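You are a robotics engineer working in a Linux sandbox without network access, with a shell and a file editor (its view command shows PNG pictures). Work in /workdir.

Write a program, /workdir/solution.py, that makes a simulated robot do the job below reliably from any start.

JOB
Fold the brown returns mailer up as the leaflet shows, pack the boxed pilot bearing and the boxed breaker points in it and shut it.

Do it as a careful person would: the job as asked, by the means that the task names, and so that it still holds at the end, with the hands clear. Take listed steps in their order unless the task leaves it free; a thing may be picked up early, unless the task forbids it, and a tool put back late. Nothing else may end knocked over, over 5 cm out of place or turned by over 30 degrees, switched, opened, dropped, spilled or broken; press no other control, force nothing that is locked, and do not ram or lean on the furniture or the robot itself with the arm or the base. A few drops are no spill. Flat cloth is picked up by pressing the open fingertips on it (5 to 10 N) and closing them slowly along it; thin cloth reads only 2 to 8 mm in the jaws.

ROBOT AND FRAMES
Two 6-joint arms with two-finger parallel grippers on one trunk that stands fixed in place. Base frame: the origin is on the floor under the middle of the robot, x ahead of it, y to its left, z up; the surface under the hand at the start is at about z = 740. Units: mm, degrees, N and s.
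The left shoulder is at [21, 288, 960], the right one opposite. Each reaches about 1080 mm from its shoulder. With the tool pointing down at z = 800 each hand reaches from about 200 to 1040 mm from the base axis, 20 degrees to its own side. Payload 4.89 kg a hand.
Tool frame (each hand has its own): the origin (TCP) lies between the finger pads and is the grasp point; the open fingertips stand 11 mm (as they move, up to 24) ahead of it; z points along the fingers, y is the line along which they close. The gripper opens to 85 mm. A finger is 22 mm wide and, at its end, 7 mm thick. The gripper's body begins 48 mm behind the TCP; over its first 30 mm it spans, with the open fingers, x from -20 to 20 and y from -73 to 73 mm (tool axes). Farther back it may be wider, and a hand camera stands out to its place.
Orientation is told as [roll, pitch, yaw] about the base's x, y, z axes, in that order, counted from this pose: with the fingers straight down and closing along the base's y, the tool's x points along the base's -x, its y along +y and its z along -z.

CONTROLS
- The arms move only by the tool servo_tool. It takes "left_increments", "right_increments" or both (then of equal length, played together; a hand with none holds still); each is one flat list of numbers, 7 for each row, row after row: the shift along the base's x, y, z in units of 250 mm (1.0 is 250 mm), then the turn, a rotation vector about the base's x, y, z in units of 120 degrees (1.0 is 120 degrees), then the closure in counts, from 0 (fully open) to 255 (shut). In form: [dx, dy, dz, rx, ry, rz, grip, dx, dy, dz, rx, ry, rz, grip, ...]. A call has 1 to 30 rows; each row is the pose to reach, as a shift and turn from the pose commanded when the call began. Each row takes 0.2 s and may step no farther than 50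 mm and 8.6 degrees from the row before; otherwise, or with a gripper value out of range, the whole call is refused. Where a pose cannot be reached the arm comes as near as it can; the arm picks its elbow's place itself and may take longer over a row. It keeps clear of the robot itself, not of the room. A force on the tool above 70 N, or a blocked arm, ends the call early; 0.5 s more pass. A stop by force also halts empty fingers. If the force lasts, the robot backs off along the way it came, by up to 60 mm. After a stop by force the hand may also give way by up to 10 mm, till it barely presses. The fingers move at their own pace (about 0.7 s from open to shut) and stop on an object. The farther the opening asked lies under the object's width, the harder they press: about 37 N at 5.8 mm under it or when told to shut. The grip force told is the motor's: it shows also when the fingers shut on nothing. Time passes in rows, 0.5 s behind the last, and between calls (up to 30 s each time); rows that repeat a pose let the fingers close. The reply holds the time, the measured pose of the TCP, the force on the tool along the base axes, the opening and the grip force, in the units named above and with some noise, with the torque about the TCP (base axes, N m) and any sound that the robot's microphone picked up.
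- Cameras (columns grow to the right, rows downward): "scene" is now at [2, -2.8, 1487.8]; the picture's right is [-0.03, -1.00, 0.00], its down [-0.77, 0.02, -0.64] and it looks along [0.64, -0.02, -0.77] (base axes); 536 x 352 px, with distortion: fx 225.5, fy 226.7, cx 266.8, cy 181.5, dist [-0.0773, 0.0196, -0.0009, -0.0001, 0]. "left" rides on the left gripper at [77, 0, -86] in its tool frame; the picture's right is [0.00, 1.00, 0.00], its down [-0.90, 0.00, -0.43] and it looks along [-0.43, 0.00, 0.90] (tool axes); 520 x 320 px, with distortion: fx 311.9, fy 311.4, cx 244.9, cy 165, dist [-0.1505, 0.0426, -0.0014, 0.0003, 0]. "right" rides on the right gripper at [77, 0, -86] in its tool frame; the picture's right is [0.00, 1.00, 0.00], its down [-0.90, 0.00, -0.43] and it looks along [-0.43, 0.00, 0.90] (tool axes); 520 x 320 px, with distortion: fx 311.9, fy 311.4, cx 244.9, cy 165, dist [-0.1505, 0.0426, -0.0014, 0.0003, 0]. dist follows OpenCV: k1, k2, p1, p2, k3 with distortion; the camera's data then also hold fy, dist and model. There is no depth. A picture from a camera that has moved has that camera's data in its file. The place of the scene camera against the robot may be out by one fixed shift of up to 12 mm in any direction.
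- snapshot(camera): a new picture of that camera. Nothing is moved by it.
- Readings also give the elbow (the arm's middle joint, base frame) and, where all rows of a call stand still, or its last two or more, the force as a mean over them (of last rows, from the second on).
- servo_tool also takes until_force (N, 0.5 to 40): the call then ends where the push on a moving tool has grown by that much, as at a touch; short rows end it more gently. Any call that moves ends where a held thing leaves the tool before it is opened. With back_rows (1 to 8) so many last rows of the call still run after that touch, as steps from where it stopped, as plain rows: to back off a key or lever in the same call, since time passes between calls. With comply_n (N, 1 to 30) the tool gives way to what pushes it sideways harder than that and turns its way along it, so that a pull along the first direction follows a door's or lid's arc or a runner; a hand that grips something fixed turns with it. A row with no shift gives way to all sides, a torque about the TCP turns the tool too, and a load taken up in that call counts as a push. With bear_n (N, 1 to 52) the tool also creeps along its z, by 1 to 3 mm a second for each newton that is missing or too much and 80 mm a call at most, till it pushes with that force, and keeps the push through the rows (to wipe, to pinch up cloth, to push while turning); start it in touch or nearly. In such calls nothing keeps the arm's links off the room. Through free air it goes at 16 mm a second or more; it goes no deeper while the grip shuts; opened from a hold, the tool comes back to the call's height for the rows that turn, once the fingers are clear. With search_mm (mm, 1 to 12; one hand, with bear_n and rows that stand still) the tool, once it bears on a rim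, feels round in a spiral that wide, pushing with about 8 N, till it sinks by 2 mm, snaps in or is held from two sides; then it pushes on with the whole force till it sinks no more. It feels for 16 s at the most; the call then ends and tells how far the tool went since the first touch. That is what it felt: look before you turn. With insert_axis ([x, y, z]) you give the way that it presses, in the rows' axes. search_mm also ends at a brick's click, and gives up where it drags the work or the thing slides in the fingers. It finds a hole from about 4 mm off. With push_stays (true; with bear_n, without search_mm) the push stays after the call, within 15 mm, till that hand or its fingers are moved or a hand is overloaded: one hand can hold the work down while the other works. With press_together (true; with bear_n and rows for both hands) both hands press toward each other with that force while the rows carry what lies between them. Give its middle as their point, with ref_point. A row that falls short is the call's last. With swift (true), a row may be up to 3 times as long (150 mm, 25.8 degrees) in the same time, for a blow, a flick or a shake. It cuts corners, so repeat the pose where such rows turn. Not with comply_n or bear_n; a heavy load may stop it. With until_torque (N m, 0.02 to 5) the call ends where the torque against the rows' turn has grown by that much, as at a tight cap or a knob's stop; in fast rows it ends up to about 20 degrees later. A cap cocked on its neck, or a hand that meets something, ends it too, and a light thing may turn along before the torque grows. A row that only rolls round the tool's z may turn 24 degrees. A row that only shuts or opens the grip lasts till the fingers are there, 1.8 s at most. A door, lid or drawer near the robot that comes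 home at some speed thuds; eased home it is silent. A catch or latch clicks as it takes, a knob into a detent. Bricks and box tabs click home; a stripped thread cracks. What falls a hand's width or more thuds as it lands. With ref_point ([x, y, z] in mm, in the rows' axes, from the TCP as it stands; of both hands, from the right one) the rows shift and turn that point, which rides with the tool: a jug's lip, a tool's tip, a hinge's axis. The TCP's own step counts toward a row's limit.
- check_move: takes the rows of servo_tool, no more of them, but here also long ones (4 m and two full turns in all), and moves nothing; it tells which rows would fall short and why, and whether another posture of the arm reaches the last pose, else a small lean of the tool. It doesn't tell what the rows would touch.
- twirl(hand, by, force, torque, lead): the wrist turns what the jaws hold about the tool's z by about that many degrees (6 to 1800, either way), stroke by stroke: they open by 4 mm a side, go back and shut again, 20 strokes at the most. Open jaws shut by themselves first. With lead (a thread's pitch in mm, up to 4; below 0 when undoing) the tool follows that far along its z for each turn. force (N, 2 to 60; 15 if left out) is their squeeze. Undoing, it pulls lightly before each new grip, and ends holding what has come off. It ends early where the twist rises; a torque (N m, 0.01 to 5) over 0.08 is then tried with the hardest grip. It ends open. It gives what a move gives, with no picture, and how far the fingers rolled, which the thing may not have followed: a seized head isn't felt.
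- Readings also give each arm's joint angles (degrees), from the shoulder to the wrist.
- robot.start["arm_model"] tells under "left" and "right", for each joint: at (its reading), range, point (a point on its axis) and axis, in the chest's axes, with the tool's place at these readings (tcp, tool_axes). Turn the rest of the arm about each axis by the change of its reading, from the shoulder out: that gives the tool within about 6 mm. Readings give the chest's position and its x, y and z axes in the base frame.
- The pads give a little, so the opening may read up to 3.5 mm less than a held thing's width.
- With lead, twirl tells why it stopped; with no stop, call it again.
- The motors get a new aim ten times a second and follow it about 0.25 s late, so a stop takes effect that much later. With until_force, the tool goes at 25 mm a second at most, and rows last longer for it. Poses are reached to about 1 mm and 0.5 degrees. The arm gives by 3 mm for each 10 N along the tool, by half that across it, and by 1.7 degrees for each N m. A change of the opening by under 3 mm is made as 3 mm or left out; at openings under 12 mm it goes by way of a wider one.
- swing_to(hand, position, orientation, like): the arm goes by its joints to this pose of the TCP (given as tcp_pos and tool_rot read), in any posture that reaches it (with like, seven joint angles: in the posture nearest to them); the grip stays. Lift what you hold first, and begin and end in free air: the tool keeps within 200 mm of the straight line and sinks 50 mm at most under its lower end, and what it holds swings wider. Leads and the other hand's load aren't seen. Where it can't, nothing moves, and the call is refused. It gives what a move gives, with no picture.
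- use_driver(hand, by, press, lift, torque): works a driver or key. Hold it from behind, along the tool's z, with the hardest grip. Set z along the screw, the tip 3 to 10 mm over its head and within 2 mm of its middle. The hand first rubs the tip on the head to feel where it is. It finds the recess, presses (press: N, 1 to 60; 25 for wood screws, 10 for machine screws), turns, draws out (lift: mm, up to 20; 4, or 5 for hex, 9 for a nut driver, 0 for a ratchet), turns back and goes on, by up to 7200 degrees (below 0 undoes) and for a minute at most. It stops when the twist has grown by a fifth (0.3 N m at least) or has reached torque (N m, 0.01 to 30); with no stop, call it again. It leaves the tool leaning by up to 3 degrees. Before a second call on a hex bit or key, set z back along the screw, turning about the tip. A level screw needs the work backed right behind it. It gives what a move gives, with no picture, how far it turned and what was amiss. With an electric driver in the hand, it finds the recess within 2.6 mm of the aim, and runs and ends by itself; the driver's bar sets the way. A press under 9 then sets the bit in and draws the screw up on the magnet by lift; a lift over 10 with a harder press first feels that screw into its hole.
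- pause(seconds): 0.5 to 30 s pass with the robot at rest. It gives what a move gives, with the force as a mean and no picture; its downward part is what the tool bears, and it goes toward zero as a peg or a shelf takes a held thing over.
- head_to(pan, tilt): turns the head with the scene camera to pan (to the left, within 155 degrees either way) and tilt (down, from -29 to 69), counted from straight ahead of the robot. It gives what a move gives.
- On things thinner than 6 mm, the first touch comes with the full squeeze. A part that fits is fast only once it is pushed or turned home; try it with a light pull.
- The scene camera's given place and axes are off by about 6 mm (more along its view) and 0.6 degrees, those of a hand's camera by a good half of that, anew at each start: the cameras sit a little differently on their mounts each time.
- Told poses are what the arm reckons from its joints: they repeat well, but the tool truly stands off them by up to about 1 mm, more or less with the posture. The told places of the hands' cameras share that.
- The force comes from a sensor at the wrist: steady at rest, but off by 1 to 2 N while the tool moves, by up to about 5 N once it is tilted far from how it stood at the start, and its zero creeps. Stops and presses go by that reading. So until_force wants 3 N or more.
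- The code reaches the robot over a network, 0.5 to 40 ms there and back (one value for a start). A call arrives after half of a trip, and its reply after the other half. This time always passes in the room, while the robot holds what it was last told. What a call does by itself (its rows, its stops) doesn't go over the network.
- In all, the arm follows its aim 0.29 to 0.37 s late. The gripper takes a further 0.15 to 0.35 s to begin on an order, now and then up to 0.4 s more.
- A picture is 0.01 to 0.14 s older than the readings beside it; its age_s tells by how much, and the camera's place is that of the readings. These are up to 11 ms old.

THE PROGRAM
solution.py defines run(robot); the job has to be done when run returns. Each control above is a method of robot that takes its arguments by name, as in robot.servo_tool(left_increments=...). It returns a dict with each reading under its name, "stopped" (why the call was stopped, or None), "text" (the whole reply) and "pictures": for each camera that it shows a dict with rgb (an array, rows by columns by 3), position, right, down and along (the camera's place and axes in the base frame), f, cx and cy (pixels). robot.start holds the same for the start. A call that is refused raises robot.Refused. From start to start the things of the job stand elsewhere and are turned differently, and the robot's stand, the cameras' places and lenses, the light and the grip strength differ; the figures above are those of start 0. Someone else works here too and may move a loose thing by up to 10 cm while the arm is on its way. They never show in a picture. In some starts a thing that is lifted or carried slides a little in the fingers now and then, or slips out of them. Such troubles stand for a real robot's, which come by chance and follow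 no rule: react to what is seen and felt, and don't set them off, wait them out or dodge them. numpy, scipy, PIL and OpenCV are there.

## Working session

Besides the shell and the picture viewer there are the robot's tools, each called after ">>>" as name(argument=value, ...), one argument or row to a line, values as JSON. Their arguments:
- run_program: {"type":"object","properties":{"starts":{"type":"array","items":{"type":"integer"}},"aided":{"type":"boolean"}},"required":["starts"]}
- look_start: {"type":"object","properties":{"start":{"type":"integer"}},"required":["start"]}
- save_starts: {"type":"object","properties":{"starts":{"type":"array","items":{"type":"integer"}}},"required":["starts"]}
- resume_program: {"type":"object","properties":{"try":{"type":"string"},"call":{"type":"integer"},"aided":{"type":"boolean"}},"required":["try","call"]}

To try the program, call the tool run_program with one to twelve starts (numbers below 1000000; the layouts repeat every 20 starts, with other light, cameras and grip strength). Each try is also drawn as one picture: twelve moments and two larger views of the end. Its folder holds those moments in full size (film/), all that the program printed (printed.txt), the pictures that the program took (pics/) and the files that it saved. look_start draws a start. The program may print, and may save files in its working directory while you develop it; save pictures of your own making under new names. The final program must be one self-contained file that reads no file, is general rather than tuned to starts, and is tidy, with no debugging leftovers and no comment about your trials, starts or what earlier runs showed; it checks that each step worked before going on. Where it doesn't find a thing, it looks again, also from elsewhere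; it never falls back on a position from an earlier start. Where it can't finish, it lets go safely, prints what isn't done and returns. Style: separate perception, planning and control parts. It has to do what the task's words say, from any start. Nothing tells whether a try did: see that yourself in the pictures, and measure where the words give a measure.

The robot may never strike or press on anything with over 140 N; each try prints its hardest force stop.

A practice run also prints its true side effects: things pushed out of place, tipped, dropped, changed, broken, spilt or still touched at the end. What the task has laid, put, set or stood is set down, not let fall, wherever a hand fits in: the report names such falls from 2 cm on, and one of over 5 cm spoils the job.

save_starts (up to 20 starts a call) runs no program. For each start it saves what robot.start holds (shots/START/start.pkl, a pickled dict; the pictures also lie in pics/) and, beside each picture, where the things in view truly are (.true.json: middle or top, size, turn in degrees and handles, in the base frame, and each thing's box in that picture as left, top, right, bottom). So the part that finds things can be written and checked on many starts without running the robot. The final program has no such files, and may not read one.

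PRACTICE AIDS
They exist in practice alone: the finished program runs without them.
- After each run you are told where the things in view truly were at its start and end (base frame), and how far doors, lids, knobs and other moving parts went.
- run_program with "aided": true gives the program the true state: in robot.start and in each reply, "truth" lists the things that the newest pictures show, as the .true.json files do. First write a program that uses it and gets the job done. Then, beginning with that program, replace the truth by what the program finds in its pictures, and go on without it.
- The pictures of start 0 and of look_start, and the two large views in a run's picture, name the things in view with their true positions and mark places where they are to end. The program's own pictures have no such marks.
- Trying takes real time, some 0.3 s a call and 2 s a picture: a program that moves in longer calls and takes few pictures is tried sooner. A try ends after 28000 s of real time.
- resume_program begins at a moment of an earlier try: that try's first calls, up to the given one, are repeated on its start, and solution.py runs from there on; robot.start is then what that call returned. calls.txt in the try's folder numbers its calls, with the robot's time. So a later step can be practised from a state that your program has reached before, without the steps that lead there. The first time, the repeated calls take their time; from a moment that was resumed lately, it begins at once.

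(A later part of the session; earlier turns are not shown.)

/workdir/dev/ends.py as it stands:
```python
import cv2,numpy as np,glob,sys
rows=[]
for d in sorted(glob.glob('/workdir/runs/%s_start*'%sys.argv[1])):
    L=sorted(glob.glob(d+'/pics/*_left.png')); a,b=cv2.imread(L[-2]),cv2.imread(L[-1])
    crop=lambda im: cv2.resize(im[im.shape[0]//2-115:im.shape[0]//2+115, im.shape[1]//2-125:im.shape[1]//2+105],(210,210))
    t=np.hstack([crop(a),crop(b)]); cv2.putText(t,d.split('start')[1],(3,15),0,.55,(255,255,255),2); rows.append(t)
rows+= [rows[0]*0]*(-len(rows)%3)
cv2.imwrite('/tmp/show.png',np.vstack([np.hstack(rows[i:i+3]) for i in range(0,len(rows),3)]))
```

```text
truly, parts that move: brown returns mailer right inner wall turns from 90 (shut) to 0 (open) degrees: -0 at the start, -0.2 to 108.7 on the way, 88 at the end; brown returns mailer right wall top turns from 90 (shut) to 0 (open) degrees: -0 at the start, -0 to 98.2 on the way, 91.4 at the end; brown returns mailer right front ear turns from 90 (shut) to 0 (open) degrees: -0 at the start, -0 to 170 on the way, 89.4 at the end; brown returns mailer right outer wall turns from 90 (shut) to 0 (open) degrees: -0 at the start, -0 to 90.4 on the way, 89.6 at the end; brown returns mailer left lid wing turns from 90 (shut) to 0 (open) degrees: 0 at the start, 0 to 168.9 on the way, 90.4 at the end; brown returns mailer left back ear turns from 90 (shut) to 0 (open) degrees: 0 at the start, -50.3 to 165.1 on the way, 89.4 at the end; brown returns mailer left inner wall turns from 90 (shut) to 0 (open) degrees: -0 at the start, -0 to 108.5 on the way, 87.3 at the end; brown returns mailer left wall top turns from 90 (shut) to 0 (open) degrees: -0 at the start, -0 to 98.3 on the way, 92.1 at the end
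The mailer is folded, packed and shut.

start 259: the program ran to its end; ended at 487 s after 288 calls; force stops 0; side effects: none; picture: runs/095_start259/film.png
truly, at the start (base frame, mm): brown returns mailer middle [567.0, 134.0, 741.0], turned -85.0 degrees; boxed pilot bearing middle [659.0, 397.0, 749.0], turned -29.0 degrees; brown returns mailer inside top [571.0, 135.0, 743.0], turned -85.0 degrees; boxed breaker points middle [645.0, -291.0, 749.0], turned -96.0 degrees; brown returns mailer left inner wall middle [552.0, 323.0, 741.0], turned to -0.0 degrees (shut 90.0, open 0.0); brown returns mailer left wall top middle [554.0, 289.0, 741.0], turned to -0.0 degrees (shut 90.0, open 0.0); brown returns mailer right inner wall middle [582.0, -54.0, 741.0], turned to -0.0 degrees (shut 90.0, open 0.0); brown returns mailer left outer wall middle [557.0, 254.0, 741.0], turned to -0.0 degrees (shut 90.0, open 0.0); brown returns mailer right wall top middle [579.0, -20.0, 741.0], turned to -0.0 degrees (shut 90.0, open 0.0); brown returns mailer left back ear middle [639.0, 248.0, 741.0], turned to 0.0 degrees (shut 90.0, open 0.0); brown returns mailer right outer wall middle [576.0, 15.0, 741.0], turned to -0.0 degrees (shut 90.0, open 0.0); brown returns mailer left lid wing middle [723.0, 247.0, 741.0], turned to 0.0 degrees (shut 90.0, open 0.0); brown returns mailer left front ear middle [477.0, 235.0, 741.0], turned to -0.0 degrees (shut 90.0, open 0.0); brown returns mailer right back ear middle [657.0, 34.0, 741.0], turned to 0.0 degrees (shut 90.0, open 0.0); brown returns mailer right front ear middle [494.0, 21.0, 741.0], turned to -0.0 degrees (shut 90.0, open 0.0); brown returns mailer right lid wing middle [739.0, 48.0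, 741.0], turned to 0.0 degrees (shut 90.0, open 0.0)
truly, at the end (base frame, mm): brown returns mailer right wall top middle [573.0, -82.0, 804.0], turned to 92.0 degrees (shut 90.0, open 0.0); brown returns mailer left wall top middle [568.0, 89.0, 804.0], turned to 91.6 degrees (shut 90.0, open 0.0); brown returns mailer right lid wing middle [574.0, -73.0, 779.0], turned to 90.1 degrees (shut 90.0, open 0.0); brown returns mailer left lid wing middle [570.0, 80.0, 779.0], turned to 90.3 degrees (shut 90.0, open 0.0); brown returns mailer right outer wall middle [573.0, -85.0, 773.0], turned to 89.6 degrees (shut 90.0, open 0.0); brown returns mailer left outer wall middle [568.0, 92.0, 773.0], turned to 89.6 degrees (shut 90.0, open 0.0); brown returns mailer right inner wall middle [573.0, -78.0, 774.0], turned to 87.3 degrees (shut 90.0, open 0.0); brown returns mailer left inner wall middle [569.0, 85.0, 774.0], turned to 87.7 degrees (shut 90.0, open 0.0); brown returns mailer lid middle [571.0, 4.0, 802.0], turned to 91.5 degrees (shut 90.0, open 0.0); brown returns mailer back wall middle [622.0, 5.0, 773.0], turned to 91.1 degrees (shut 90.0, open 0.0); brown returns mailer front wall middle [519.0, 2.0, 773.0], turned to 89.2 degrees (shut 90.0, open 0.0); mailer leaflet middle [1013.0, -13.0, 873.0], turned -101.0 degrees
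truly, parts that move: brown returns mailer left inner wall turns from 90 (shut) to 0 (open) degrees: -0 at the start, -0 to 109.3 on the way, 87.7 at the end; brown returns mailer left wall top turns from 90 (shut) to 0 (open) degrees: -0 at the start, -0 to 98.1 on the way, 91.6 at the end; brown returns mailer right inner wall turns from 90 (shut) to 0 (open) degrees: -0 at the start, -0.4 to 108.8 on the way, 87.3 at the end; brown returns mailer left outer wall turns from 90 (shut) to 0 (open) degrees: -0 at the start, -0 to 90.4 on the way, 89.6 at the end; brown returns mailer right wall top turns from 90 (shut) to 0 (open) degrees: -0 at the start, -0.1 to 99.1 on the way, 92 at the end; brown returns mailer left back ear turns from 90 (shut) to 0 (open) degrees: 0 at the start, -50.8 to 159.2 on the way, 89.4 at the end; brown returns mailer right outer wall turns from 90 (shut) to 0 (open) degrees: -0 at the start, -0.1 to 90.4 on the way, 89.6 at the end; brown returns mailer left lid wing turns from 90 (shut) to 0 (open) degrees: 0 at the start, 0 to 168.8 on the way, 90.3 at the end
The mailer is folded, packed and shut.

start 260: the program ran to its end; ended at 487 s after 291 calls; force stops 0; side effects: none; picture: runs/095_start260/film.png
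truly, at the start (base frame, mm): brown returns mailer middle [596.0, -83.0, 741.0], turned -93.0 degrees; boxed pilot bearing middle [670.0, 227.0, 749.0], turned -128.0 degrees; brown returns mailer inside top [600.0, -83.0, 743.0], turned -93.0 degrees; boxed breaker points middle [590.0, -372.0, 749.0], turned -87.0 degrees; brown returns mailer right inner wall middle [586.0, -271.0, 741.0], turned to -0.0 degrees (shut 90.0, open 0.0); brown returns mailer right wall top middle [587.0, -237.0, 741.0], turned to -0.0 degrees (shut 90.0, open 0.0); brown returns mailer right outer wall middle [589.0, -203.0, 741.0], turned to -0.0 degrees (shut 90.0, open 0.0); brown returns mailer right front ear middle [508.0, -186.0, 741.0], turned to -0.0 degrees (shut 90.0, open 0.0); brown returns mailer right back ear middle [671.0, -194.0, 741.0], turned to 0.0 degrees (shut 90.0, open 0.0); brown returns mailer right lid wing middle [754.0, -191.0, 741.0], turned to 0.0 degrees (shut 90.0, open 0.0); brown returns mailer left inner wall middle [606.0, 106.0, 741.0], turned to -0.0 degrees (shut 90.0, open 0.0); brown returns mailer front wall middle [513.0, -78.0, 741.0], turned to 0.0 degrees (shut 90.0, open 0.0); brown returns mailer left wall top middle [604.0, 72.0, 741.0], turned to -0.0 degrees (shut 90.0, open 0.0); brown returns mailer left front ear middle [520.0, 29.0, 741.0], turned to -0.0 degrees (shut 90.0, open 0.0); brown returns mailer left outer wall middle [602.0, 37.0, 741.0], turned to -0.0 degrees (shut 90.0, open 0.0); brown returns mailer back wall middle [679.0, -87.0, 741.0], turned to -0.0 degrees (shut 90.0, open 0.0)
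truly, at the end (base frame, mm): brown returns mailer left wall top middle [574.0, 88.0, 804.0], turned to 91.2 degrees (shut 90.0, open 0.0); brown returns mailer right wall top middle [576.0, -82.0, 804.0], turned to 92.0 degrees (shut 90.0, open 0.0); brown returns mailer left lid wing middle [576.0, 80.0, 779.0], turned to 90.2 degrees (shut 90.0, open 0.0); brown returns mailer right lid wing middle [578.0, -74.0, 779.0], turned to 89.9 degrees (shut 90.0, open 0.0); brown returns mailer left outer wall middle [574.0, 92.0, 773.0], turned to 89.6 degrees (shut 90.0, open 0.0); brown returns mailer right outer wall middle [576.0, -85.0, 773.0], turned to 89.6 degrees (shut 90.0, open 0.0); brown returns mailer left inner wall middle [574.0, 85.0, 774.0], turned to 88.1 degrees (shut 90.0, open 0.0); brown returns mailer right inner wall middle [576.0, -78.0, 774.0], turned to 87.3 degrees (shut 90.0, open 0.0); brown returns mailer lid middle [576.0, 3.0, 802.0], turned to 91.5 degrees (shut 90.0, open 0.0); brown returns mailer back wall middle [626.0, 4.0, 773.0], turned to 91.1 degrees (shut 90.0, open 0.0); brown returns mailer front wall middle [523.0, 3.0, 773.0], turned to 89.3 degrees (shut 90.0, open 0.0); mailer leaflet middle [1004.0, 77.0, 873.0], turned -75.0 degrees
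truly, parts that move: brown returns mailer right inner wall turns from 90 (shut) to 0 (open) degrees: -0 at the start, -0 to 109.1 on the way, 87.3 at the end; brown returns mailer right wall top turns from 90 (shut) to 0 (open) degrees: -0 at the start, -0 to 98.8 on the way, 92 at the end; brown returns mailer right outer wall turns from 90 (shut) to 0 (open) degrees: -0 at the start, -0.3 to 90.4 on the way, 89.6 at the end; brown returns mailer right front ear turns from 90 (shut) to 0 (open) degrees: -0 at the start, -0 to 171.3 on the way, 89.5 at the end; brown returns mailer right back ear turns from 90 (shut) to 0 (open) degrees: 0 at the start, -51.5 to 162.3 on the way, 89.4 at the end; brown returns mailer right lid wing turns from 90 (shut) to 0 (open) degrees: 0 at the start, 0 to 168.2 on the way, 89.9 at the end; brown returns mailer left inner wall turns from 90 (shut) to 0 (open) degrees: -0 at the start, -0 to 108.7 on the way, 88.1 at the end; brown returns mailer front wall turns from 90 (shut) to 0 (open) degrees: 0 at the start, 0 to 90.1 on the way, 89.3 at the end
The mailer is folded, packed and shut.

start 261: the program ran to its end; ended at 537 s after 331 calls; force stops 0; side effects: none; picture: runs/095_start261/film.png
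truly, at the start (base frame, mm): brown returns mailer middle [582.0, 0.0, 741.0], turned -61.0 degrees; boxed pilot bearing middle [547.0, 309.0, 749.0], turned 120.0 degrees; brown returns mailer inside top [586.0, 2.0, 743.0], turned -61.0 degrees; boxed breaker points middle [640.0, -365.0, 749.0], turned -54.0 degrees; brown returns mailer left lid wing middle [676.0, 168.0, 741.0], turned to 0.0 degrees (shut 90.0, open 0.0); brown returns mailer right inner wall middle [675.0, -165.0, 741.0], turned to -0.0 degrees (shut 90.0, open 0.0); brown returns mailer left back ear middle [601.0, 134.0, 741.0], turned to 0.0 degrees (shut 90.0, open 0.0); brown returns mailer right wall top middle [658.0, -135.0, 741.0], turned to -0.0 degrees (shut 90.0, open 0.0); brown returns mailer tuck flap middle [793.0, 119.0, 741.0], turned to -0.0 degrees (shut 90.0, open 0.0); brown returns mailer lid middle [726.0, 81.0, 741.0], turned to -0.0 degrees (shut 90.0, open 0.0); brown returns mailer right outer wall middle [641.0, -105.0, 741.0], turned to -0.0 degrees (shut 90.0, open 0.0); brown returns mailer right front ear middle [564.0, -134.0, 741.0], turned to -0.0 degrees (shut 90.0, open 0.0); brown returns mailer back wall middle [655.0, 41.0, 741.0], turned to -0.0 degrees (shut 90.0, open 0.0); brown returns mailer right back ear middle [706.0, -54.0, 741.0], turned to 0.0 degrees (shut 90.0, open 0.0); brown returns mailer left wall top middle [506.0, 135.0, 741.0], turned to -0.0 degrees (shut 90.0, open 0.0); brown returns mailer left outer wall middle [523.0, 105.0, 741.0], turned to -0.0 degrees (shut 90.0, open 0.0)
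truly, at the end (base frame, mm): brown returns mailer left wall top middle [570.0, 93.0, 804.0], turned to 91.3 degrees (shut 90.0, open 0.0); brown returns mailer right wall top middle [569.0, -78.0, 804.0], turned to 91.9 degrees (shut 90.0, open 0.0); brown returns mailer left lid wing middle [572.0, 84.0, 779.0], turned to 90.8 degrees (shut 90.0, open 0.0); brown returns mailer right lid wing middle [570.0, -70.0, 779.0], turned to 89.8 degrees (shut 90.0, open 0.0); brown returns mailer left outer wall middle [570.0, 96.0, 773.0], turned to 89.6 degrees (shut 90.0, open 0.0); brown returns mailer right outer wall middle [569.0, -81.0, 773.0], turned to 89.6 degrees (shut 90.0, open 0.0); brown returns mailer left inner wall middle [570.0, 89.0, 774.0], turned to 88.0 degrees (shut 90.0, open 0.0); brown returns mailer right inner wall middle [569.0, -74.0, 774.0], turned to 87.4 degrees (shut 90.0, open 0.0); brown returns mailer lid middle [570.0, 8.0, 802.0], turned to 91.5 degrees (shut 90.0, open 0.0); brown returns mailer back wall middle [620.0, 7.0, 773.0], turned to 91.1 degrees (shut 90.0, open 0.0); brown returns mailer front wall middle [518.0, 8.0, 773.0], turned to 89.2 degrees (shut 90.0, open 0.0); mailer leaflet middle [949.0, -96.0, 873.0], turned -92.0 degrees
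truly, parts that move: brown returns mailer left lid wing turns from 90 (shut) to 0 (open) degrees: 0 at the start, 0 to 170 on the way, 90.8 at the end; brown returns mailer right inner wall turns from 90 (shut) to 0 (open) degrees: -0 at the start, -0.1 to 109.9 on the way, 87.4 at the end; brown returns mailer left back ear turns from 90 (shut) to 0 (open) degrees: 0 at the start, -50.1 to 160.3 on the way, 89.4 at the end; brown returns mailer right wall top turns from 90 (shut) to 0 (open) degrees: -0 at the start, -0 to 98.4 on the way, 91.9 at the end; brown returns mailer tuck flap turns from 90 (shut) to 0 (open) degrees: -0 at the start, -0.3 to 117.2 on the way, 88.1 at the end; brown returns mailer lid turns from 90 (shut) to 0 (open) degrees: -0 at the start, -32.5 to 91.5 on the way, 91.5 at the end; brown returns mailer right outer wall turns from 90 (shut) to 0 (open) degrees: -0 at the start, -0 to 90.4 on the way, 89.6 at the end; brown returns mailer right front ear turns from 90 (shut) to 0 (open) degrees: -0 at the start, -0 to 169.8 on the way, 89.4 at the end
Could not raise the front wall: the front wall was missed
The mailer is folded, packed and shut.

start 262: the program ran to its end; ended at 497 s after 297 calls; force stops 0; side effects: none; picture: runs/095_start262/film.png
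truly, at the start (base frame, mm): brown returns mailer middle [512.0, -37.0, 741.0], turned -109.0 degrees; boxed pilot bearing middle [618.0, 335.0, 749.0], turned 164.0 degrees; brown returns mailer inside top [515.0, -38.0, 743.0], turned -109.0 degrees; boxed breaker points middle [566.0, -342.0, 749.0], turned -112.0 degrees; brown returns mailer right inner wall middle [451.0, -215.0, 741.0], turned to -0.0 degrees (shut 90.0, open 0.0); brown returns mailer right wall top middle [462.0, -183.0, 741.0], turned to -0.0 degrees (shut 90.0, open 0.0); brown returns mailer left inner wall middle [573.0, 142.0, 741.0], turned to -0.0 degrees (shut 90.0, open 0.0); brown returns mailer left wall top middle [562.0, 110.0, 741.0], turned to -0.0 degrees (shut 90.0, open 0.0); brown returns mailer right back ear middle [554.0, -165.0, 741.0], turned to 0.0 degrees (shut 90.0, open 0.0); brown returns mailer right outer wall middle [473.0, -150.0, 741.0], turned to -0.0 degrees (shut 90.0, open 0.0); brown returns mailer left outer wall middle [550.0, 77.0, 741.0], turned to -0.0 degrees (shut 90.0, open 0.0); brown returns mailer left front ear middle [469.0, 91.0, 741.0], turned to -0.0 degrees (shut 90.0, open 0.0); brown returns mailer right lid wing middle [635.0, -185.0, 741.0], turned to 0.0 degrees (shut 90.0, open 0.0); brown returns mailer right front ear middle [400.0, -112.0, 741.0], turned to -0.0 degrees (shut 90.0, open 0.0); brown returns mailer left back ear middle [624.0, 39.0, 741.0], turned to 0.0 degrees (shut 90.0, open 0.0); brown returns mailer back wall middle [590.0, -64.0, 741.0], turned to -0.0 degrees (shut 90.0, open 0.0)
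truly, at the end (base frame, mm): brown returns mailer left wall top middle [584.0, 87.0, 804.0], turned to 91.6 degrees (shut 90.0, open 0.0); brown returns mailer right wall top middle [575.0, -83.0, 804.0], turned to 91.5 degrees (shut 90.0, open 0.0); brown returns mailer left lid wing middle [585.0, 78.0, 779.0], turned to 90.8 degrees (shut 90.0, open 0.0); brown returns mailer right lid wing middle [577.0, -75.0, 779.0], turned to 90.5 degrees (shut 90.0, open 0.0); brown returns mailer left outer wall middle [584.0, 90.0, 773.0], turned to 89.6 degrees (shut 90.0, open 0.0); brown returns mailer right outer wall middle [575.0, -87.0, 773.0], turned to 89.6 degrees (shut 90.0, open 0.0); brown returns mailer left inner wall middle [583.0, 83.0, 774.0], turned to 87.7 degrees (shut 90.0, open 0.0); brown returns mailer right inner wall middle [575.0, -79.0, 774.0], turned to 87.9 degrees (shut 90.0, open 0.0); brown returns mailer lid middle [580.0, 2.0, 802.0], turned to 91.5 degrees (shut 90.0, open 0.0); brown returns mailer back wall middle [630.0, -1.0, 773.0], turned to 91.1 degrees (shut 90.0, open 0.0); brown returns mailer front wall middle [527.0, 5.0, 773.0], turned to 89.3 degrees (shut 90.0, open 0.0); mailer leaflet middle [967.0, -118.0, 873.0], turned -81.0 degrees
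truly, parts that move: brown returns mailer right inner wall turns from 90 (shut) to 0 (open) degrees: -0 at the start, -0.3 to 109.9 on the way, 87.9 at the end; brown returns mailer right wall top turns from 90 (shut) to 0 (open) degrees: -0 at the start, -0 to 98.2 on the way, 91.5 at the end; brown returns mailer left inner wall turns from 90 (shut) to 0 (open) degrees: -0 at the start, -0 to 110.7 on the way, 87.7 at the end; brown returns mailer left wall top turns from 90 (shut) to 0 (open) degrees: -0 at the start, -0 to 98.1 on the way, 91.6 at the end; brown returns mailer right back ear turns from 90 (shut) to 0 (open) degrees: 0 at the start, -53.8 to 160.9 on the way, 89.4 at the end; brown returns mailer right outer wall turns from 90 (shut) to 0 (open) degrees: -0 at the start, -0.8 to 90.4 on the way, 89.6 at the end; brown returns mailer left outer wall turns from 90 (shut) to 0 (open) degrees: -0 at the start, -0 to 90.4 on the way, 89.6 at the end; brown returns mailer left front ear turns from 90 (shut) to 0 (open) degrees: -0 at the start, -0 to 166.1 on the way, 89.4 at the end
The mailer is folded, packed and shut.

start 263: the program ran to its end; ended at 521 s after 298 calls; force stops 0; side effects: none; picture: runs/095_start263/film.png
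truly, at the start (base frame, mm): brown returns mailer middle [626.0, 154.0, 741.0], turned -73.0 degrees; boxed pilot bearing middle [664.0, 433.0, 749.0], turned -121.0 degrees; brown returns mailer inside top [630.0, 155.0, 743.0], turned -73.0 degrees; boxed breaker points middle [645.0, -235.0, 749.0], turned 106.0 degrees; brown returns mailer left inner wall middle [571.0, 334.0, 741.0], turned to -0.0 degrees (shut 90.0, open 0.0); brown returns mailer left wall top middle [581.0, 302.0, 741.0], turned to -0.0 degrees (shut 90.0, open 0.0); brown returns mailer right inner wall middle [681.0, -27.0, 741.0], turned to -0.0 degrees (shut 90.0, open 0.0); brown returns mailer left outer wall middle [591.0, 269.0, 741.0], turned to -0.0 degrees (shut 90.0, open 0.0); brown returns mailer right front ear middle [579.0, 27.0, 741.0], turned to -0.0 degrees (shut 90.0, open 0.0); brown returns mailer right wall top middle [671.0, 6.0, 741.0], turned to -0.0 degrees (shut 90.0, open 0.0); brown returns mailer left front ear middle [517.0, 233.0, 741.0], turned to -0.0 degrees (shut 90.0, open 0.0); brown returns mailer right outer wall middle [661.0, 39.0, 741.0], turned to -0.0 degrees (shut 90.0, open 0.0); brown returns mailer left back ear middle [673.0, 281.0, 741.0], turned to 0.0 degrees (shut 90.0, open 0.0); brown returns mailer right back ear middle [735.0, 75.0, 741.0], turned to 0.0 degrees (shut 90.0, open 0.0); brown returns mailer front wall middle [547.0, 130.0, 741.0], turned to 0.0 degrees (shut 90.0, open 0.0); brown returns mailer left lid wing middle [754.0, 298.0, 741.0], turned to 0.0 degrees (shut 90.0, open 0.0)
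truly, at the end (base frame, mm): brown returns mailer left wall top middle [580.0, 85.0, 804.0], turned to 92.4 degrees (shut 90.0, open 0.0); brown returns mailer right wall top middle [571.0, -85.0, 804.0], turned to 91.8 degrees (shut 90.0, open 0.0); brown returns mailer left lid wing middle [581.0, 77.0, 779.0], turned to 90.2 degrees (shut 90.0, open 0.0); brown returns mailer right lid wing middle [573.0, -77.0, 779.0], turned to 89.7 degrees (shut 90.0, open 0.0); brown returns mailer left outer wall middle [580.0, 88.0, 773.0], turned to 89.6 degrees (shut 90.0, open 0.0); brown returns mailer right outer wall middle [570.0, -88.0, 773.0], turned to 89.6 degrees (shut 90.0, open 0.0); brown returns mailer left inner wall middle [580.0, 81.0, 774.0], turned to 87.0 degrees (shut 90.0, open 0.0); brown returns mailer right inner wall middle [571.0, -81.0, 774.0], turned to 87.5 degrees (shut 90.0, open 0.0); brown returns mailer lid middle [576.0, 0.0, 802.0], turned to 91.5 degrees (shut 90.0, open 0.0); brown returns mailer back wall middle [626.0, -3.0, 773.0], turned to 91.1 degrees (shut 90.0, open 0.0); brown returns mailer front wall middle [523.0, 3.0, 773.0], turned to 89.2 degrees (shut 90.0, open 0.0); mailer leaflet middle [1055.0, 26.0, 873.0], turned -80.0 degrees
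truly, parts that move: brown returns mailer left inner wall turns from 90 (shut) to 0 (open) degrees: -0 at the start, -0 to 109.4 on the way, 87 at the end; brown returns mailer left wall top turns from 90 (shut) to 0 (open) degrees: -0 at the start, -0 to 98.2 on the way, 92.4 at the end; brown returns mailer right inner wall turns from 90 (shut) to 0 (open) degrees: -0 at the start, -0 to 108.8 on the way, 87.5 at the end; brown returns mailer left outer wall turns from 90 (shut) to 0 (open) degrees: -0 at the start, -0 to 90.4 on the way, 89.6 at the end; brown returns mailer right front ear turns from 90 (shut) to 0 (open) degrees: -0 at the start, -0 to 172 on the way, 89.4 at the end; brown returns mailer right wall top turns from 90 (shut) to 0 (open) degrees: -0 at the start, -0 to 98.7 on the way, 91.8 at the end; brown returns mailer left front ear turns from 90 (shut) to 0 (open) degrees: -0 at the start, -0 to 165.7 on the way, 89.4 at the end; brown returns mailer right outer wall turns from 90 (shut) to 0 (open) degrees: -0 at the start, -0.9 to 90.4 on the way, 89.6 at the end
The mailer is folded, packed and shut.

start 264: the program ran to its end; ended at 502 s after 297 calls; force stops 0; side effects: none; picture: runs/095_start264/film.png
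truly, at the start (base frame, mm): brown returns mailer middle [509.0, 32.0, 741.0], turned -74.0 degrees; boxed pilot bearing middle [605.0, 362.0, 749.0], turned 39.0 degrees; brown returns mailer inside top [513.0, 33.0, 743.0], turned -74.0 degrees; boxed breaker points middle [637.0, -256.0, 749.0], turned 147.0 degrees; brown returns mailer right inner wall middle [562.0, -150.0, 741.0], turned to -0.0 degrees (shut 90.0, open 0.0); brown returns mailer right wall top middle [552.0, -117.0, 741.0], turned to -0.0 degrees (shut 90.0, open 0.0); brown returns mailer left lid wing middle [639.0, 174.0, 741.0], turned to 0.0 degrees (shut 90.0, open 0.0); brown returns mailer left back ear middle [558.0, 158.0, 741.0], turned to 0.0 degrees (shut 90.0, open 0.0); brown returns mailer right back ear middle [617.0, -49.0, 741.0], turned to 0.0 degrees (shut 90.0, open 0.0); brown returns mailer right outer wall middle [542.0, -83.0, 741.0], turned to -0.0 degrees (shut 90.0, open 0.0); brown returns mailer right lid wing middle [695.0, -19.0, 741.0], turned to 0.0 degrees (shut 90.0, open 0.0); brown returns mailer left inner wall middle [457.0, 213.0, 741.0], turned to -0.0 degrees (shut 90.0, open 0.0); brown returns mailer left wall top middle [466.0, 181.0, 741.0], turned to -0.0 degrees (shut 90.0, open 0.0); mailer leaflet middle [970.0, -105.0, 873.0], turned -88.0 degrees; brown returns mailer left outer wall middle [476.0, 147.0, 741.0], turned to -0.0 degrees (shut 90.0, open 0.0); brown returns mailer lid middle [667.0, 78.0, 741.0], turned to -0.0 degrees (shut 90.0, open 0.0)
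truly, at the end (base frame, mm): brown returns mailer left wall top middle [570.0, 91.0, 804.0], turned to 90.6 degrees (shut 90.0, open 0.0); brown returns mailer right wall top middle [573.0, -79.0, 804.0], turned to 91.3 degrees (shut 90.0, open 0.0); brown returns mailer left lid wing middle [572.0, 83.0, 779.0], turned to 90.3 degrees (shut 90.0, open 0.0); brown returns mailer right lid wing middle [575.0, -71.0, 779.0], turned to 89.2 degrees (shut 90.0, open 0.0); brown returns mailer left outer wall middle [570.0, 95.0, 773.0], turned to 89.6 degrees (shut 90.0, open 0.0); brown returns mailer right outer wall middle [573.0, -83.0, 773.0], turned to 89.6 degrees (shut 90.0, open 0.0); brown returns mailer left inner wall middle [570.0, 87.0, 774.0], turned to 88.7 degrees (shut 90.0, open 0.0); brown returns mailer right inner wall middle [573.0, -75.0, 774.0], turned to 88.0 degrees (shut 90.0, open 0.0); brown returns mailer lid middle [572.0, 6.0, 802.0], turned to 91.5 degrees (shut 90.0, open 0.0); brown returns mailer back wall middle [623.0, 7.0, 773.0], turned to 91.1 degrees (shut 90.0, open 0.0); brown returns mailer front wall middle [520.0, 5.0, 773.0], turned to 89.2 degrees (shut 90.0, open 0.0); mailer leaflet middle [970.0, -105.0, 873.0], turned -88.0 degrees
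truly, parts that move: brown returns mailer right inner wall turns from 90 (shut) to 0 (open) degrees: -0 at the start, -0 to 109.2 on the way, 88 at the end; brown returns mailer right wall top turns from 90 (shut) to 0 (open) degrees: -0 at the start, -0 to 98.5 on the way, 91.3 at the end; brown returns mailer left lid wing turns from 90 (shut) to 0 (open) degrees: 0 at the start, 0 to 168.6 on the way, 90.3 at the end; brown returns mailer left back ear turns from 90 (shut) to 0 (open) degrees: 0 at the start, -51.8 to 158.6 on the way, 89.4 at the end; brown returns mailer right back ear turns from 90 (shut) to 0 (open) degrees: 0 at the start, -56 to 162.1 on the way, 89.4 at the end; brown returns mailer right outer wall turns from 90 (shut) to 0 (open) degrees: -0 at the start, -0 to 90.4 on the way, 89.6 at the end; brown returns mailer right lid wing turns from 90 (shut) to 0 (open) degrees: 0 at the start, 0 to 167.1 on the way, 89.2 at the end; brown returns mailer left inner wall turns from 90 (shut) to 0 (open) degrees: -0 at the start, -0 to 109.5 on the way, 88.7 at the end
The mailer is folded, packed and shut.

start 265: the program ran to its end; ended at 484 s after 289 calls; force stops 0; side effects: none; picture: runs/095_start265/film.png
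truly, at the start (base frame, mm): brown returns mailer middle [611.0, -100.0, 741.0], turned -122.0 degrees; boxed pilot bearing middle [640.0, 268.0, 749.0], turned -99.0 degrees; brown returns mailer inside top [615.0, -102.0, 743.0], turned -122.0 degrees; boxed breaker points middle [733.0, -344.0, 749.0], turned -56.0 degrees; brown returns mailer left inner wall middle [711.0, 60.0, 741.0], turned to -0.0 degrees (shut 90.0, open 0.0); brown returns mailer right inner wall middle [512.0, -261.0, 741.0], turned to -0.0 degrees (shut 90.0, open 0.0); brown returns mailer right back ear middle [624.0, -235.0, 741.0], turned to 0.0 degrees (shut 90.0, open 0.0); brown returns mailer right wall top middle [530.0, -232.0, 741.0], turned to -0.0 degrees (shut 90.0, open 0.0); brown returns mailer left wall top middle [693.0, 31.0, 741.0], turned to -0.0 degrees (shut 90.0, open 0.0); brown returns mailer right outer wall middle [548.0, -202.0, 741.0], turned to -0.0 degrees (shut 90.0, open 0.0); brown returns mailer right lid wing middle [698.0, -272.0, 741.0], turned to 0.0 degrees (shut 90.0, open 0.0); brown returns mailer left front ear middle [599.0, 34.0, 741.0], turned to -0.0 degrees (shut 90.0, open 0.0); brown returns mailer left outer wall middle [675.0, 2.0, 741.0], turned to -0.0 degrees (shut 90.0, open 0.0); brown returns mailer right front ear middle [485.0, -149.0, 741.0], turned to -0.0 degrees (shut 90.0, open 0.0); brown returns mailer back wall middle [682.0, -144.0, 741.0], turned to -0.0 degrees (shut 90.0, open 0.0); brown returns mailer left back ear middle [737.0, -52.0, 741.0], turned to 0.0 degrees (shut 90.0, open 0.0)
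truly, at the end (base frame, mm): brown returns mailer left wall top middle [572.0, 91.0, 804.0], turned to 91.7 degrees (shut 90.0, open 0.0); brown returns mailer right wall top middle [574.0, -79.0, 804.0], turned to 92.0 degrees (shut 90.0, open 0.0); brown returns mailer left lid wing middle [574.0, 83.0, 779.0], turned to 89.2 degrees (shut 90.0, open 0.0); brown returns mailer right lid wing middle [576.0, -71.0, 779.0], turned to 89.1 degrees (shut 90.0, open 0.0); brown returns mailer left outer wall middle [572.0, 94.0, 773.0], turned to 89.6 degrees (shut 90.0, open 0.0); brown returns mailer left inner wall middle [572.0, 87.0, 774.0], turned to 87.7 degrees (shut 90.0, open 0.0); brown returns mailer right outer wall middle [574.0, -83.0, 773.0], turned to 89.6 degrees (shut 90.0, open 0.0); brown returns mailer right inner wall middle [574.0, -75.0, 774.0], turned to 87.3 degrees (shut 90.0, open 0.0); brown returns mailer lid middle [573.0, 6.0, 802.0], turned to 91.5 degrees (shut 90.0, open 0.0); brown returns mailer back wall middle [624.0, 6.0, 773.0], turned to 91.1 degrees (shut 90.0, open 0.0); brown returns mailer front wall middle [521.0, 5.0, 773.0], turned to 89.3 degrees (shut 90.0, open 0.0)
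truly, parts that move: brown returns mailer left inner wall turns from 90 (shut) to 0 (open) degrees: -0 at the start, -0 to 109.3 on the way, 87.7 at the end; brown returns mailer right inner wall turns from 90 (shut) to 0 (open) degrees: -0 at the start, -0.2 to 109 on the way, 87.3 at the end; brown returns mailer right back ear turns from 90 (shut) to 0 (open) degrees: 0 at the start, -46.9 to 164 on the way, 89.4 at the end; brown returns mailer right wall top turns from 90 (shut) to 0 (open) degrees: -0 at the start, -0 to 98.7 on the way, 92 at the end; brown returns mailer left wall top turns from 90 (shut) to 0 (open) degrees: -0 at the start, -0 to 98.1 on the way, 91.7 at the end; brown returns mailer right outer wall turns from 90 (shut) to 0 (open) degrees: -0 at the start, -0 to 90.4 on the way, 89.6 at the end; brown returns mailer right lid wing turns from 90 (shut) to 0 (open) degrees: 0 at the start, 0 to 166.7 on the way, 89.1 at the end; brown returns mailer left front ear turns from 90 (shut) to 0 (open) degrees: -0 at the start, -0 to 171.3 on the way, 89.4 at the end
The mailer is folded, packed and shut.

start 266: the program ran to its end; ended at 510 s after 316 calls; force stops 0; side effects: none; picture: runs/095_start266/film.png
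truly, at the start (base frame, mm): brown returns mailer middle [539.0, 37.0, 741.0], turned -76.0 degrees; boxed pilot bearing middle [644.0, 334.0, 749.0], turned -14.0 degrees; brown returns mailer inside top [543.0, 38.0, 743.0], turned -76.0 degrees; boxed breaker points middle [631.0, -385.0, 749.0], turned 153.0 degrees; brown returns mailer right inner wall middle [584.0, -146.0, 741.0], turned to -0.0 degrees (shut 90.0, open 0.0); brown returns mailer right wall top middle [576.0, -113.0, 741.0], turned to -0.0 degrees (shut 90.0, open 0.0); brown returns mailer left lid wing middle [675.0, 174.0, 741.0], turned to 0.0 degrees (shut 90.0, open 0.0); brown returns mailer left back ear middle [593.0, 161.0, 741.0], turned to 0.0 degrees (shut 90.0, open 0.0); brown returns mailer left inner wall middle [494.0, 221.0, 741.0], turned to -0.0 degrees (shut 90.0, open 0.0); brown returns mailer right back ear middle [644.0, -48.0, 741.0], turned to 0.0 degrees (shut 90.0, open 0.0); brown returns mailer right outer wall middle [568.0, -79.0, 741.0], turned to -0.0 degrees (shut 90.0, open 0.0); brown returns mailer left wall top middle [502.0, 188.0, 741.0], turned to -0.0 degrees (shut 90.0, open 0.0); brown returns mailer right lid wing middle [723.0, -21.0, 741.0], turned to 0.0 degrees (shut 90.0, open 0.0); brown returns mailer left outer wall middle [511.0, 154.0, 741.0], turned to -0.0 degrees (shut 90.0, open 0.0); brown returns mailer right front ear middle [486.0, -87.0, 741.0], turned to -0.0 degrees (shut 90.0, open 0.0); brown returns mailer lid middle [699.0, 77.0, 741.0], turned to -0.0 degrees (shut 90.0, open 0.0)
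truly, at the end (base frame, mm): brown returns mailer left wall top middle [571.0, 93.0, 804.0], turned to 92.2 degrees (shut 90.0, open 0.0); brown returns mailer right wall top middle [573.0, -78.0, 804.0], turned to 92.1 degrees (shut 90.0, open 0.0); brown returns mailer left lid wing middle [572.0, 84.0, 779.0], turned to 90.2 degrees (shut 90.0, open 0.0); brown returns mailer right lid wing middle [574.0, -70.0, 779.0], turned to 89.3 degrees (shut 90.0, open 0.0); brown returns mailer left outer wall middle [571.0, 96.0, 773.0], turned to 89.6 degrees (shut 90.0, open 0.0); brown returns mailer right outer wall middle [573.0, -81.0, 773.0], turned to 89.6 degrees (shut 90.0, open 0.0); brown returns mailer left inner wall middle [571.0, 89.0, 774.0], turned to 87.2 degrees (shut 90.0, open 0.0); brown returns mailer right inner wall middle [573.0, -74.0, 774.0], turned to 87.3 degrees (shut 90.0, open 0.0); brown returns mailer lid middle [572.0, 8.0, 802.0], turned to 91.5 degrees (shut 90.0, open 0.0); brown returns mailer back wall middle [623.0, 8.0, 773.0], turned to 91.1 degrees (shut 90.0, open 0.0); brown returns mailer front wall middle [520.0, 7.0, 773.0], turned to 89.2 degrees (shut 90.0, open 0.0); mailer leaflet middle [958.0, 20.0, 873.0], turned -83.0 degrees
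truly, parts that move: brown returns mailer right inner wall turns from 90 (shut) to 0 (open) degrees: -0 at the start, -0.3 to 108.8 on the way, 87.3 at the end; brown returns mailer right wall top turns from 90 (shut) to 0 (open) degrees: -0 at the start, -0 to 98.8 on the way, 92.1 at the end; brown returns mailer left lid wing turns from 90 (shut) to 0 (open) degrees: 0 at the start, 0 to 168.8 on the way, 90.2 at the end; brown returns mailer left back ear turns from 90 (shut) to 0 (open) degrees: 0 at the start, -48.7 to 161.8 on the way, 89.4 at the end; brown returns mailer left inner wall turns from 90 (shut) to 0 (open) degrees: -0 at the start, -0 to 109.3 on the way, 87.2 at the end; brown returns mailer right back ear turns from 90 (shut) to 0 (open) degrees: 0 at the start, -49.1 to 164.6 on the way, 89.4 at the end; brown returns mailer right outer wall turns from 90 (shut) to 0 (open) degrees: -0 at the start, -0.1 to 90.4 on the way, 89.6 at the end; brown returns mailer left wall top turns from 90 (shut) to 0 (open) degrees: -0 at the start, -0 to 98.6 on the way, 92.2 at the end
Could not pack the boxed breaker points: the part slipped out
The mailer is folded, packed and shut.

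start 267: the program ran to its end; ended at 480 s after 277 calls; force stops 0; side effects: none; picture: runs/095_start267/film.png
truly, at the start (base frame, mm): brown returns mailer middle [607.0, 46.0, 741.0], turned -78.0 degrees; boxed pilot bearing middle [665.0, 317.0, 749.0], turned 128.0 degrees; brown returns mailer inside top [611.0, 47.0, 743.0], turned -78.0 degrees; boxed breaker points middle [635.0, -292.0, 749.0], turned -62.0 degrees; brown returns mailer left inner wall middle [568.0, 231.0, 741.0], turned to -0.0 degrees (shut 90.0, open 0.0); brown returns mailer left wall top middle [575.0, 198.0, 741.0], turned to -0.0 degrees (shut 90.0, open 0.0); brown returns mailer left outer wall middle [582.0, 164.0, 741.0], turned to -0.0 degrees (shut 90.0, open 0.0); brown returns mailer left back ear middle [665.0, 168.0, 741.0], turned to 0.0 degrees (shut 90.0, open 0.0); brown returns mailer left front ear middle [505.0, 135.0, 741.0], turned to -0.0 degrees (shut 90.0, open 0.0); brown returns mailer left lid wing middle [747.0, 178.0, 741.0], turned to 0.0 degrees (shut 90.0, open 0.0); brown returns mailer right front ear middle [549.0, -75.0, 741.0], turned to -0.0 degrees (shut 90.0, open 0.0); brown returns mailer back wall middle [688.0, 63.0, 741.0], turned to -0.0 degrees (shut 90.0, open 0.0); brown returns mailer right inner wall middle [645.0, -138.0, 741.0], turned to -0.0 degrees (shut 90.0, open 0.0); brown returns mailer right wall top middle [638.0, -105.0, 741.0], turned to -0.0 degrees (shut 90.0, open 0.0); brown returns mailer front wall middle [526.0, 30.0, 741.0], turned to 0.0 degrees (shut 90.0, open 0.0); brown returns mailer right outer wall middle [631.0, -71.0, 741.0], turned to -0.0 degrees (shut 90.0, open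 0.0)
truly, at the end (base frame, mm): brown returns mailer right wall top middle [573.0, -86.0, 804.0], turned to 92.3 degrees (shut 90.0, open 0.0); brown returns mailer left wall top middle [580.0, 84.0, 804.0], turned to 92.0 degrees (shut 90.0, open 0.0); brown returns mailer left lid wing middle [581.0, 76.0, 779.0], turned to 90.1 degrees (shut 90.0, open 0.0); brown returns mailer right lid wing middle [575.0, -78.0, 779.0], turned to 89.7 degrees (shut 90.0, open 0.0); brown returns mailer right outer wall middle [573.0, -90.0, 773.0], turned to 89.6 degrees (shut 90.0, open 0.0); brown returns mailer left outer wall middle [580.0, 87.0, 773.0], turned to 89.6 degrees (shut 90.0, open 0.0); brown returns mailer right inner wall middle [573.0, -82.0, 774.0], turned to 87.1 degrees (shut 90.0, open 0.0); brown returns mailer left inner wall middle [580.0, 80.0, 774.0], turned to 87.3 degrees (shut 90.0, open 0.0); brown returns mailer lid middle [577.0, -1.0, 802.0], turned to 91.5 degrees (shut 90.0, open 0.0); brown returns mailer back wall middle [627.0, -3.0, 773.0], turned to 91.1 degrees (shut 90.0, open 0.0); brown returns mailer front wall middle [525.0, 1.0, 773.0], turned to 89.3 degrees (shut 90.0, open 0.0); mailer leaflet middle [1050.0, 16.0, 873.0], turned -105.0 degrees
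truly, parts that move: brown returns mailer left inner wall turns from 90 (shut) to 0 (open) degrees: -0 at the start, -0 to 108.4 on the way, 87.3 at the end; brown returns mailer left wall top turns from 90 (shut) to 0 (open) degrees: -0 at the start, -0 to 98.5 on the way, 92 at the end; brown returns mailer left outer wall turns from 90 (shut) to 0 (open) degrees: -0 at the start, -0 to 90.4 on the way, 89.6 at the end; brown returns mailer left back ear turns from 90 (shut) to 0 (open) degrees: 0 at the start, -52.2 to 166.4 on the way, 89.4 at the end; brown returns mailer left front ear turns from 90 (shut) to 0 (open) degrees: -0 at the start, -0 to 164.7 on the way, 89.4 at the end; brown returns mailer left lid wing turns from 90 (shut) to 0 (open) degrees: 0 at the start, 0 to 168.5 on the way, 90.1 at the end; brown returns mailer right front ear turns from 90 (shut) to 0 (open) degrees: -0 at the start, -0 to 170.3 on the way, 89.4 at the end; brown returns mailer back wall turns from 90 (shut) to 0 (open) degrees: -0 at the start, -0 to 155.7 on the way, 91.1 at the end
The mailer is folded, packed and shut.
```

```bash
cd /workdir && cmp solution.py dev/final_095.py && echo same && python3 dev/ends.py 095 && ls runs/095_start256 && cat runs/095_start256/printed.txt
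```

```text
same
calls.txt
film
film.png
pics
printed.txt
solution.py
Could not pack the boxed pilot bearing: the boxed pilot bearing is not in the box
Could not pack the boxed breaker points: the boxed breaker points does not stay in view
The mailer is folded, packed and shut.
```

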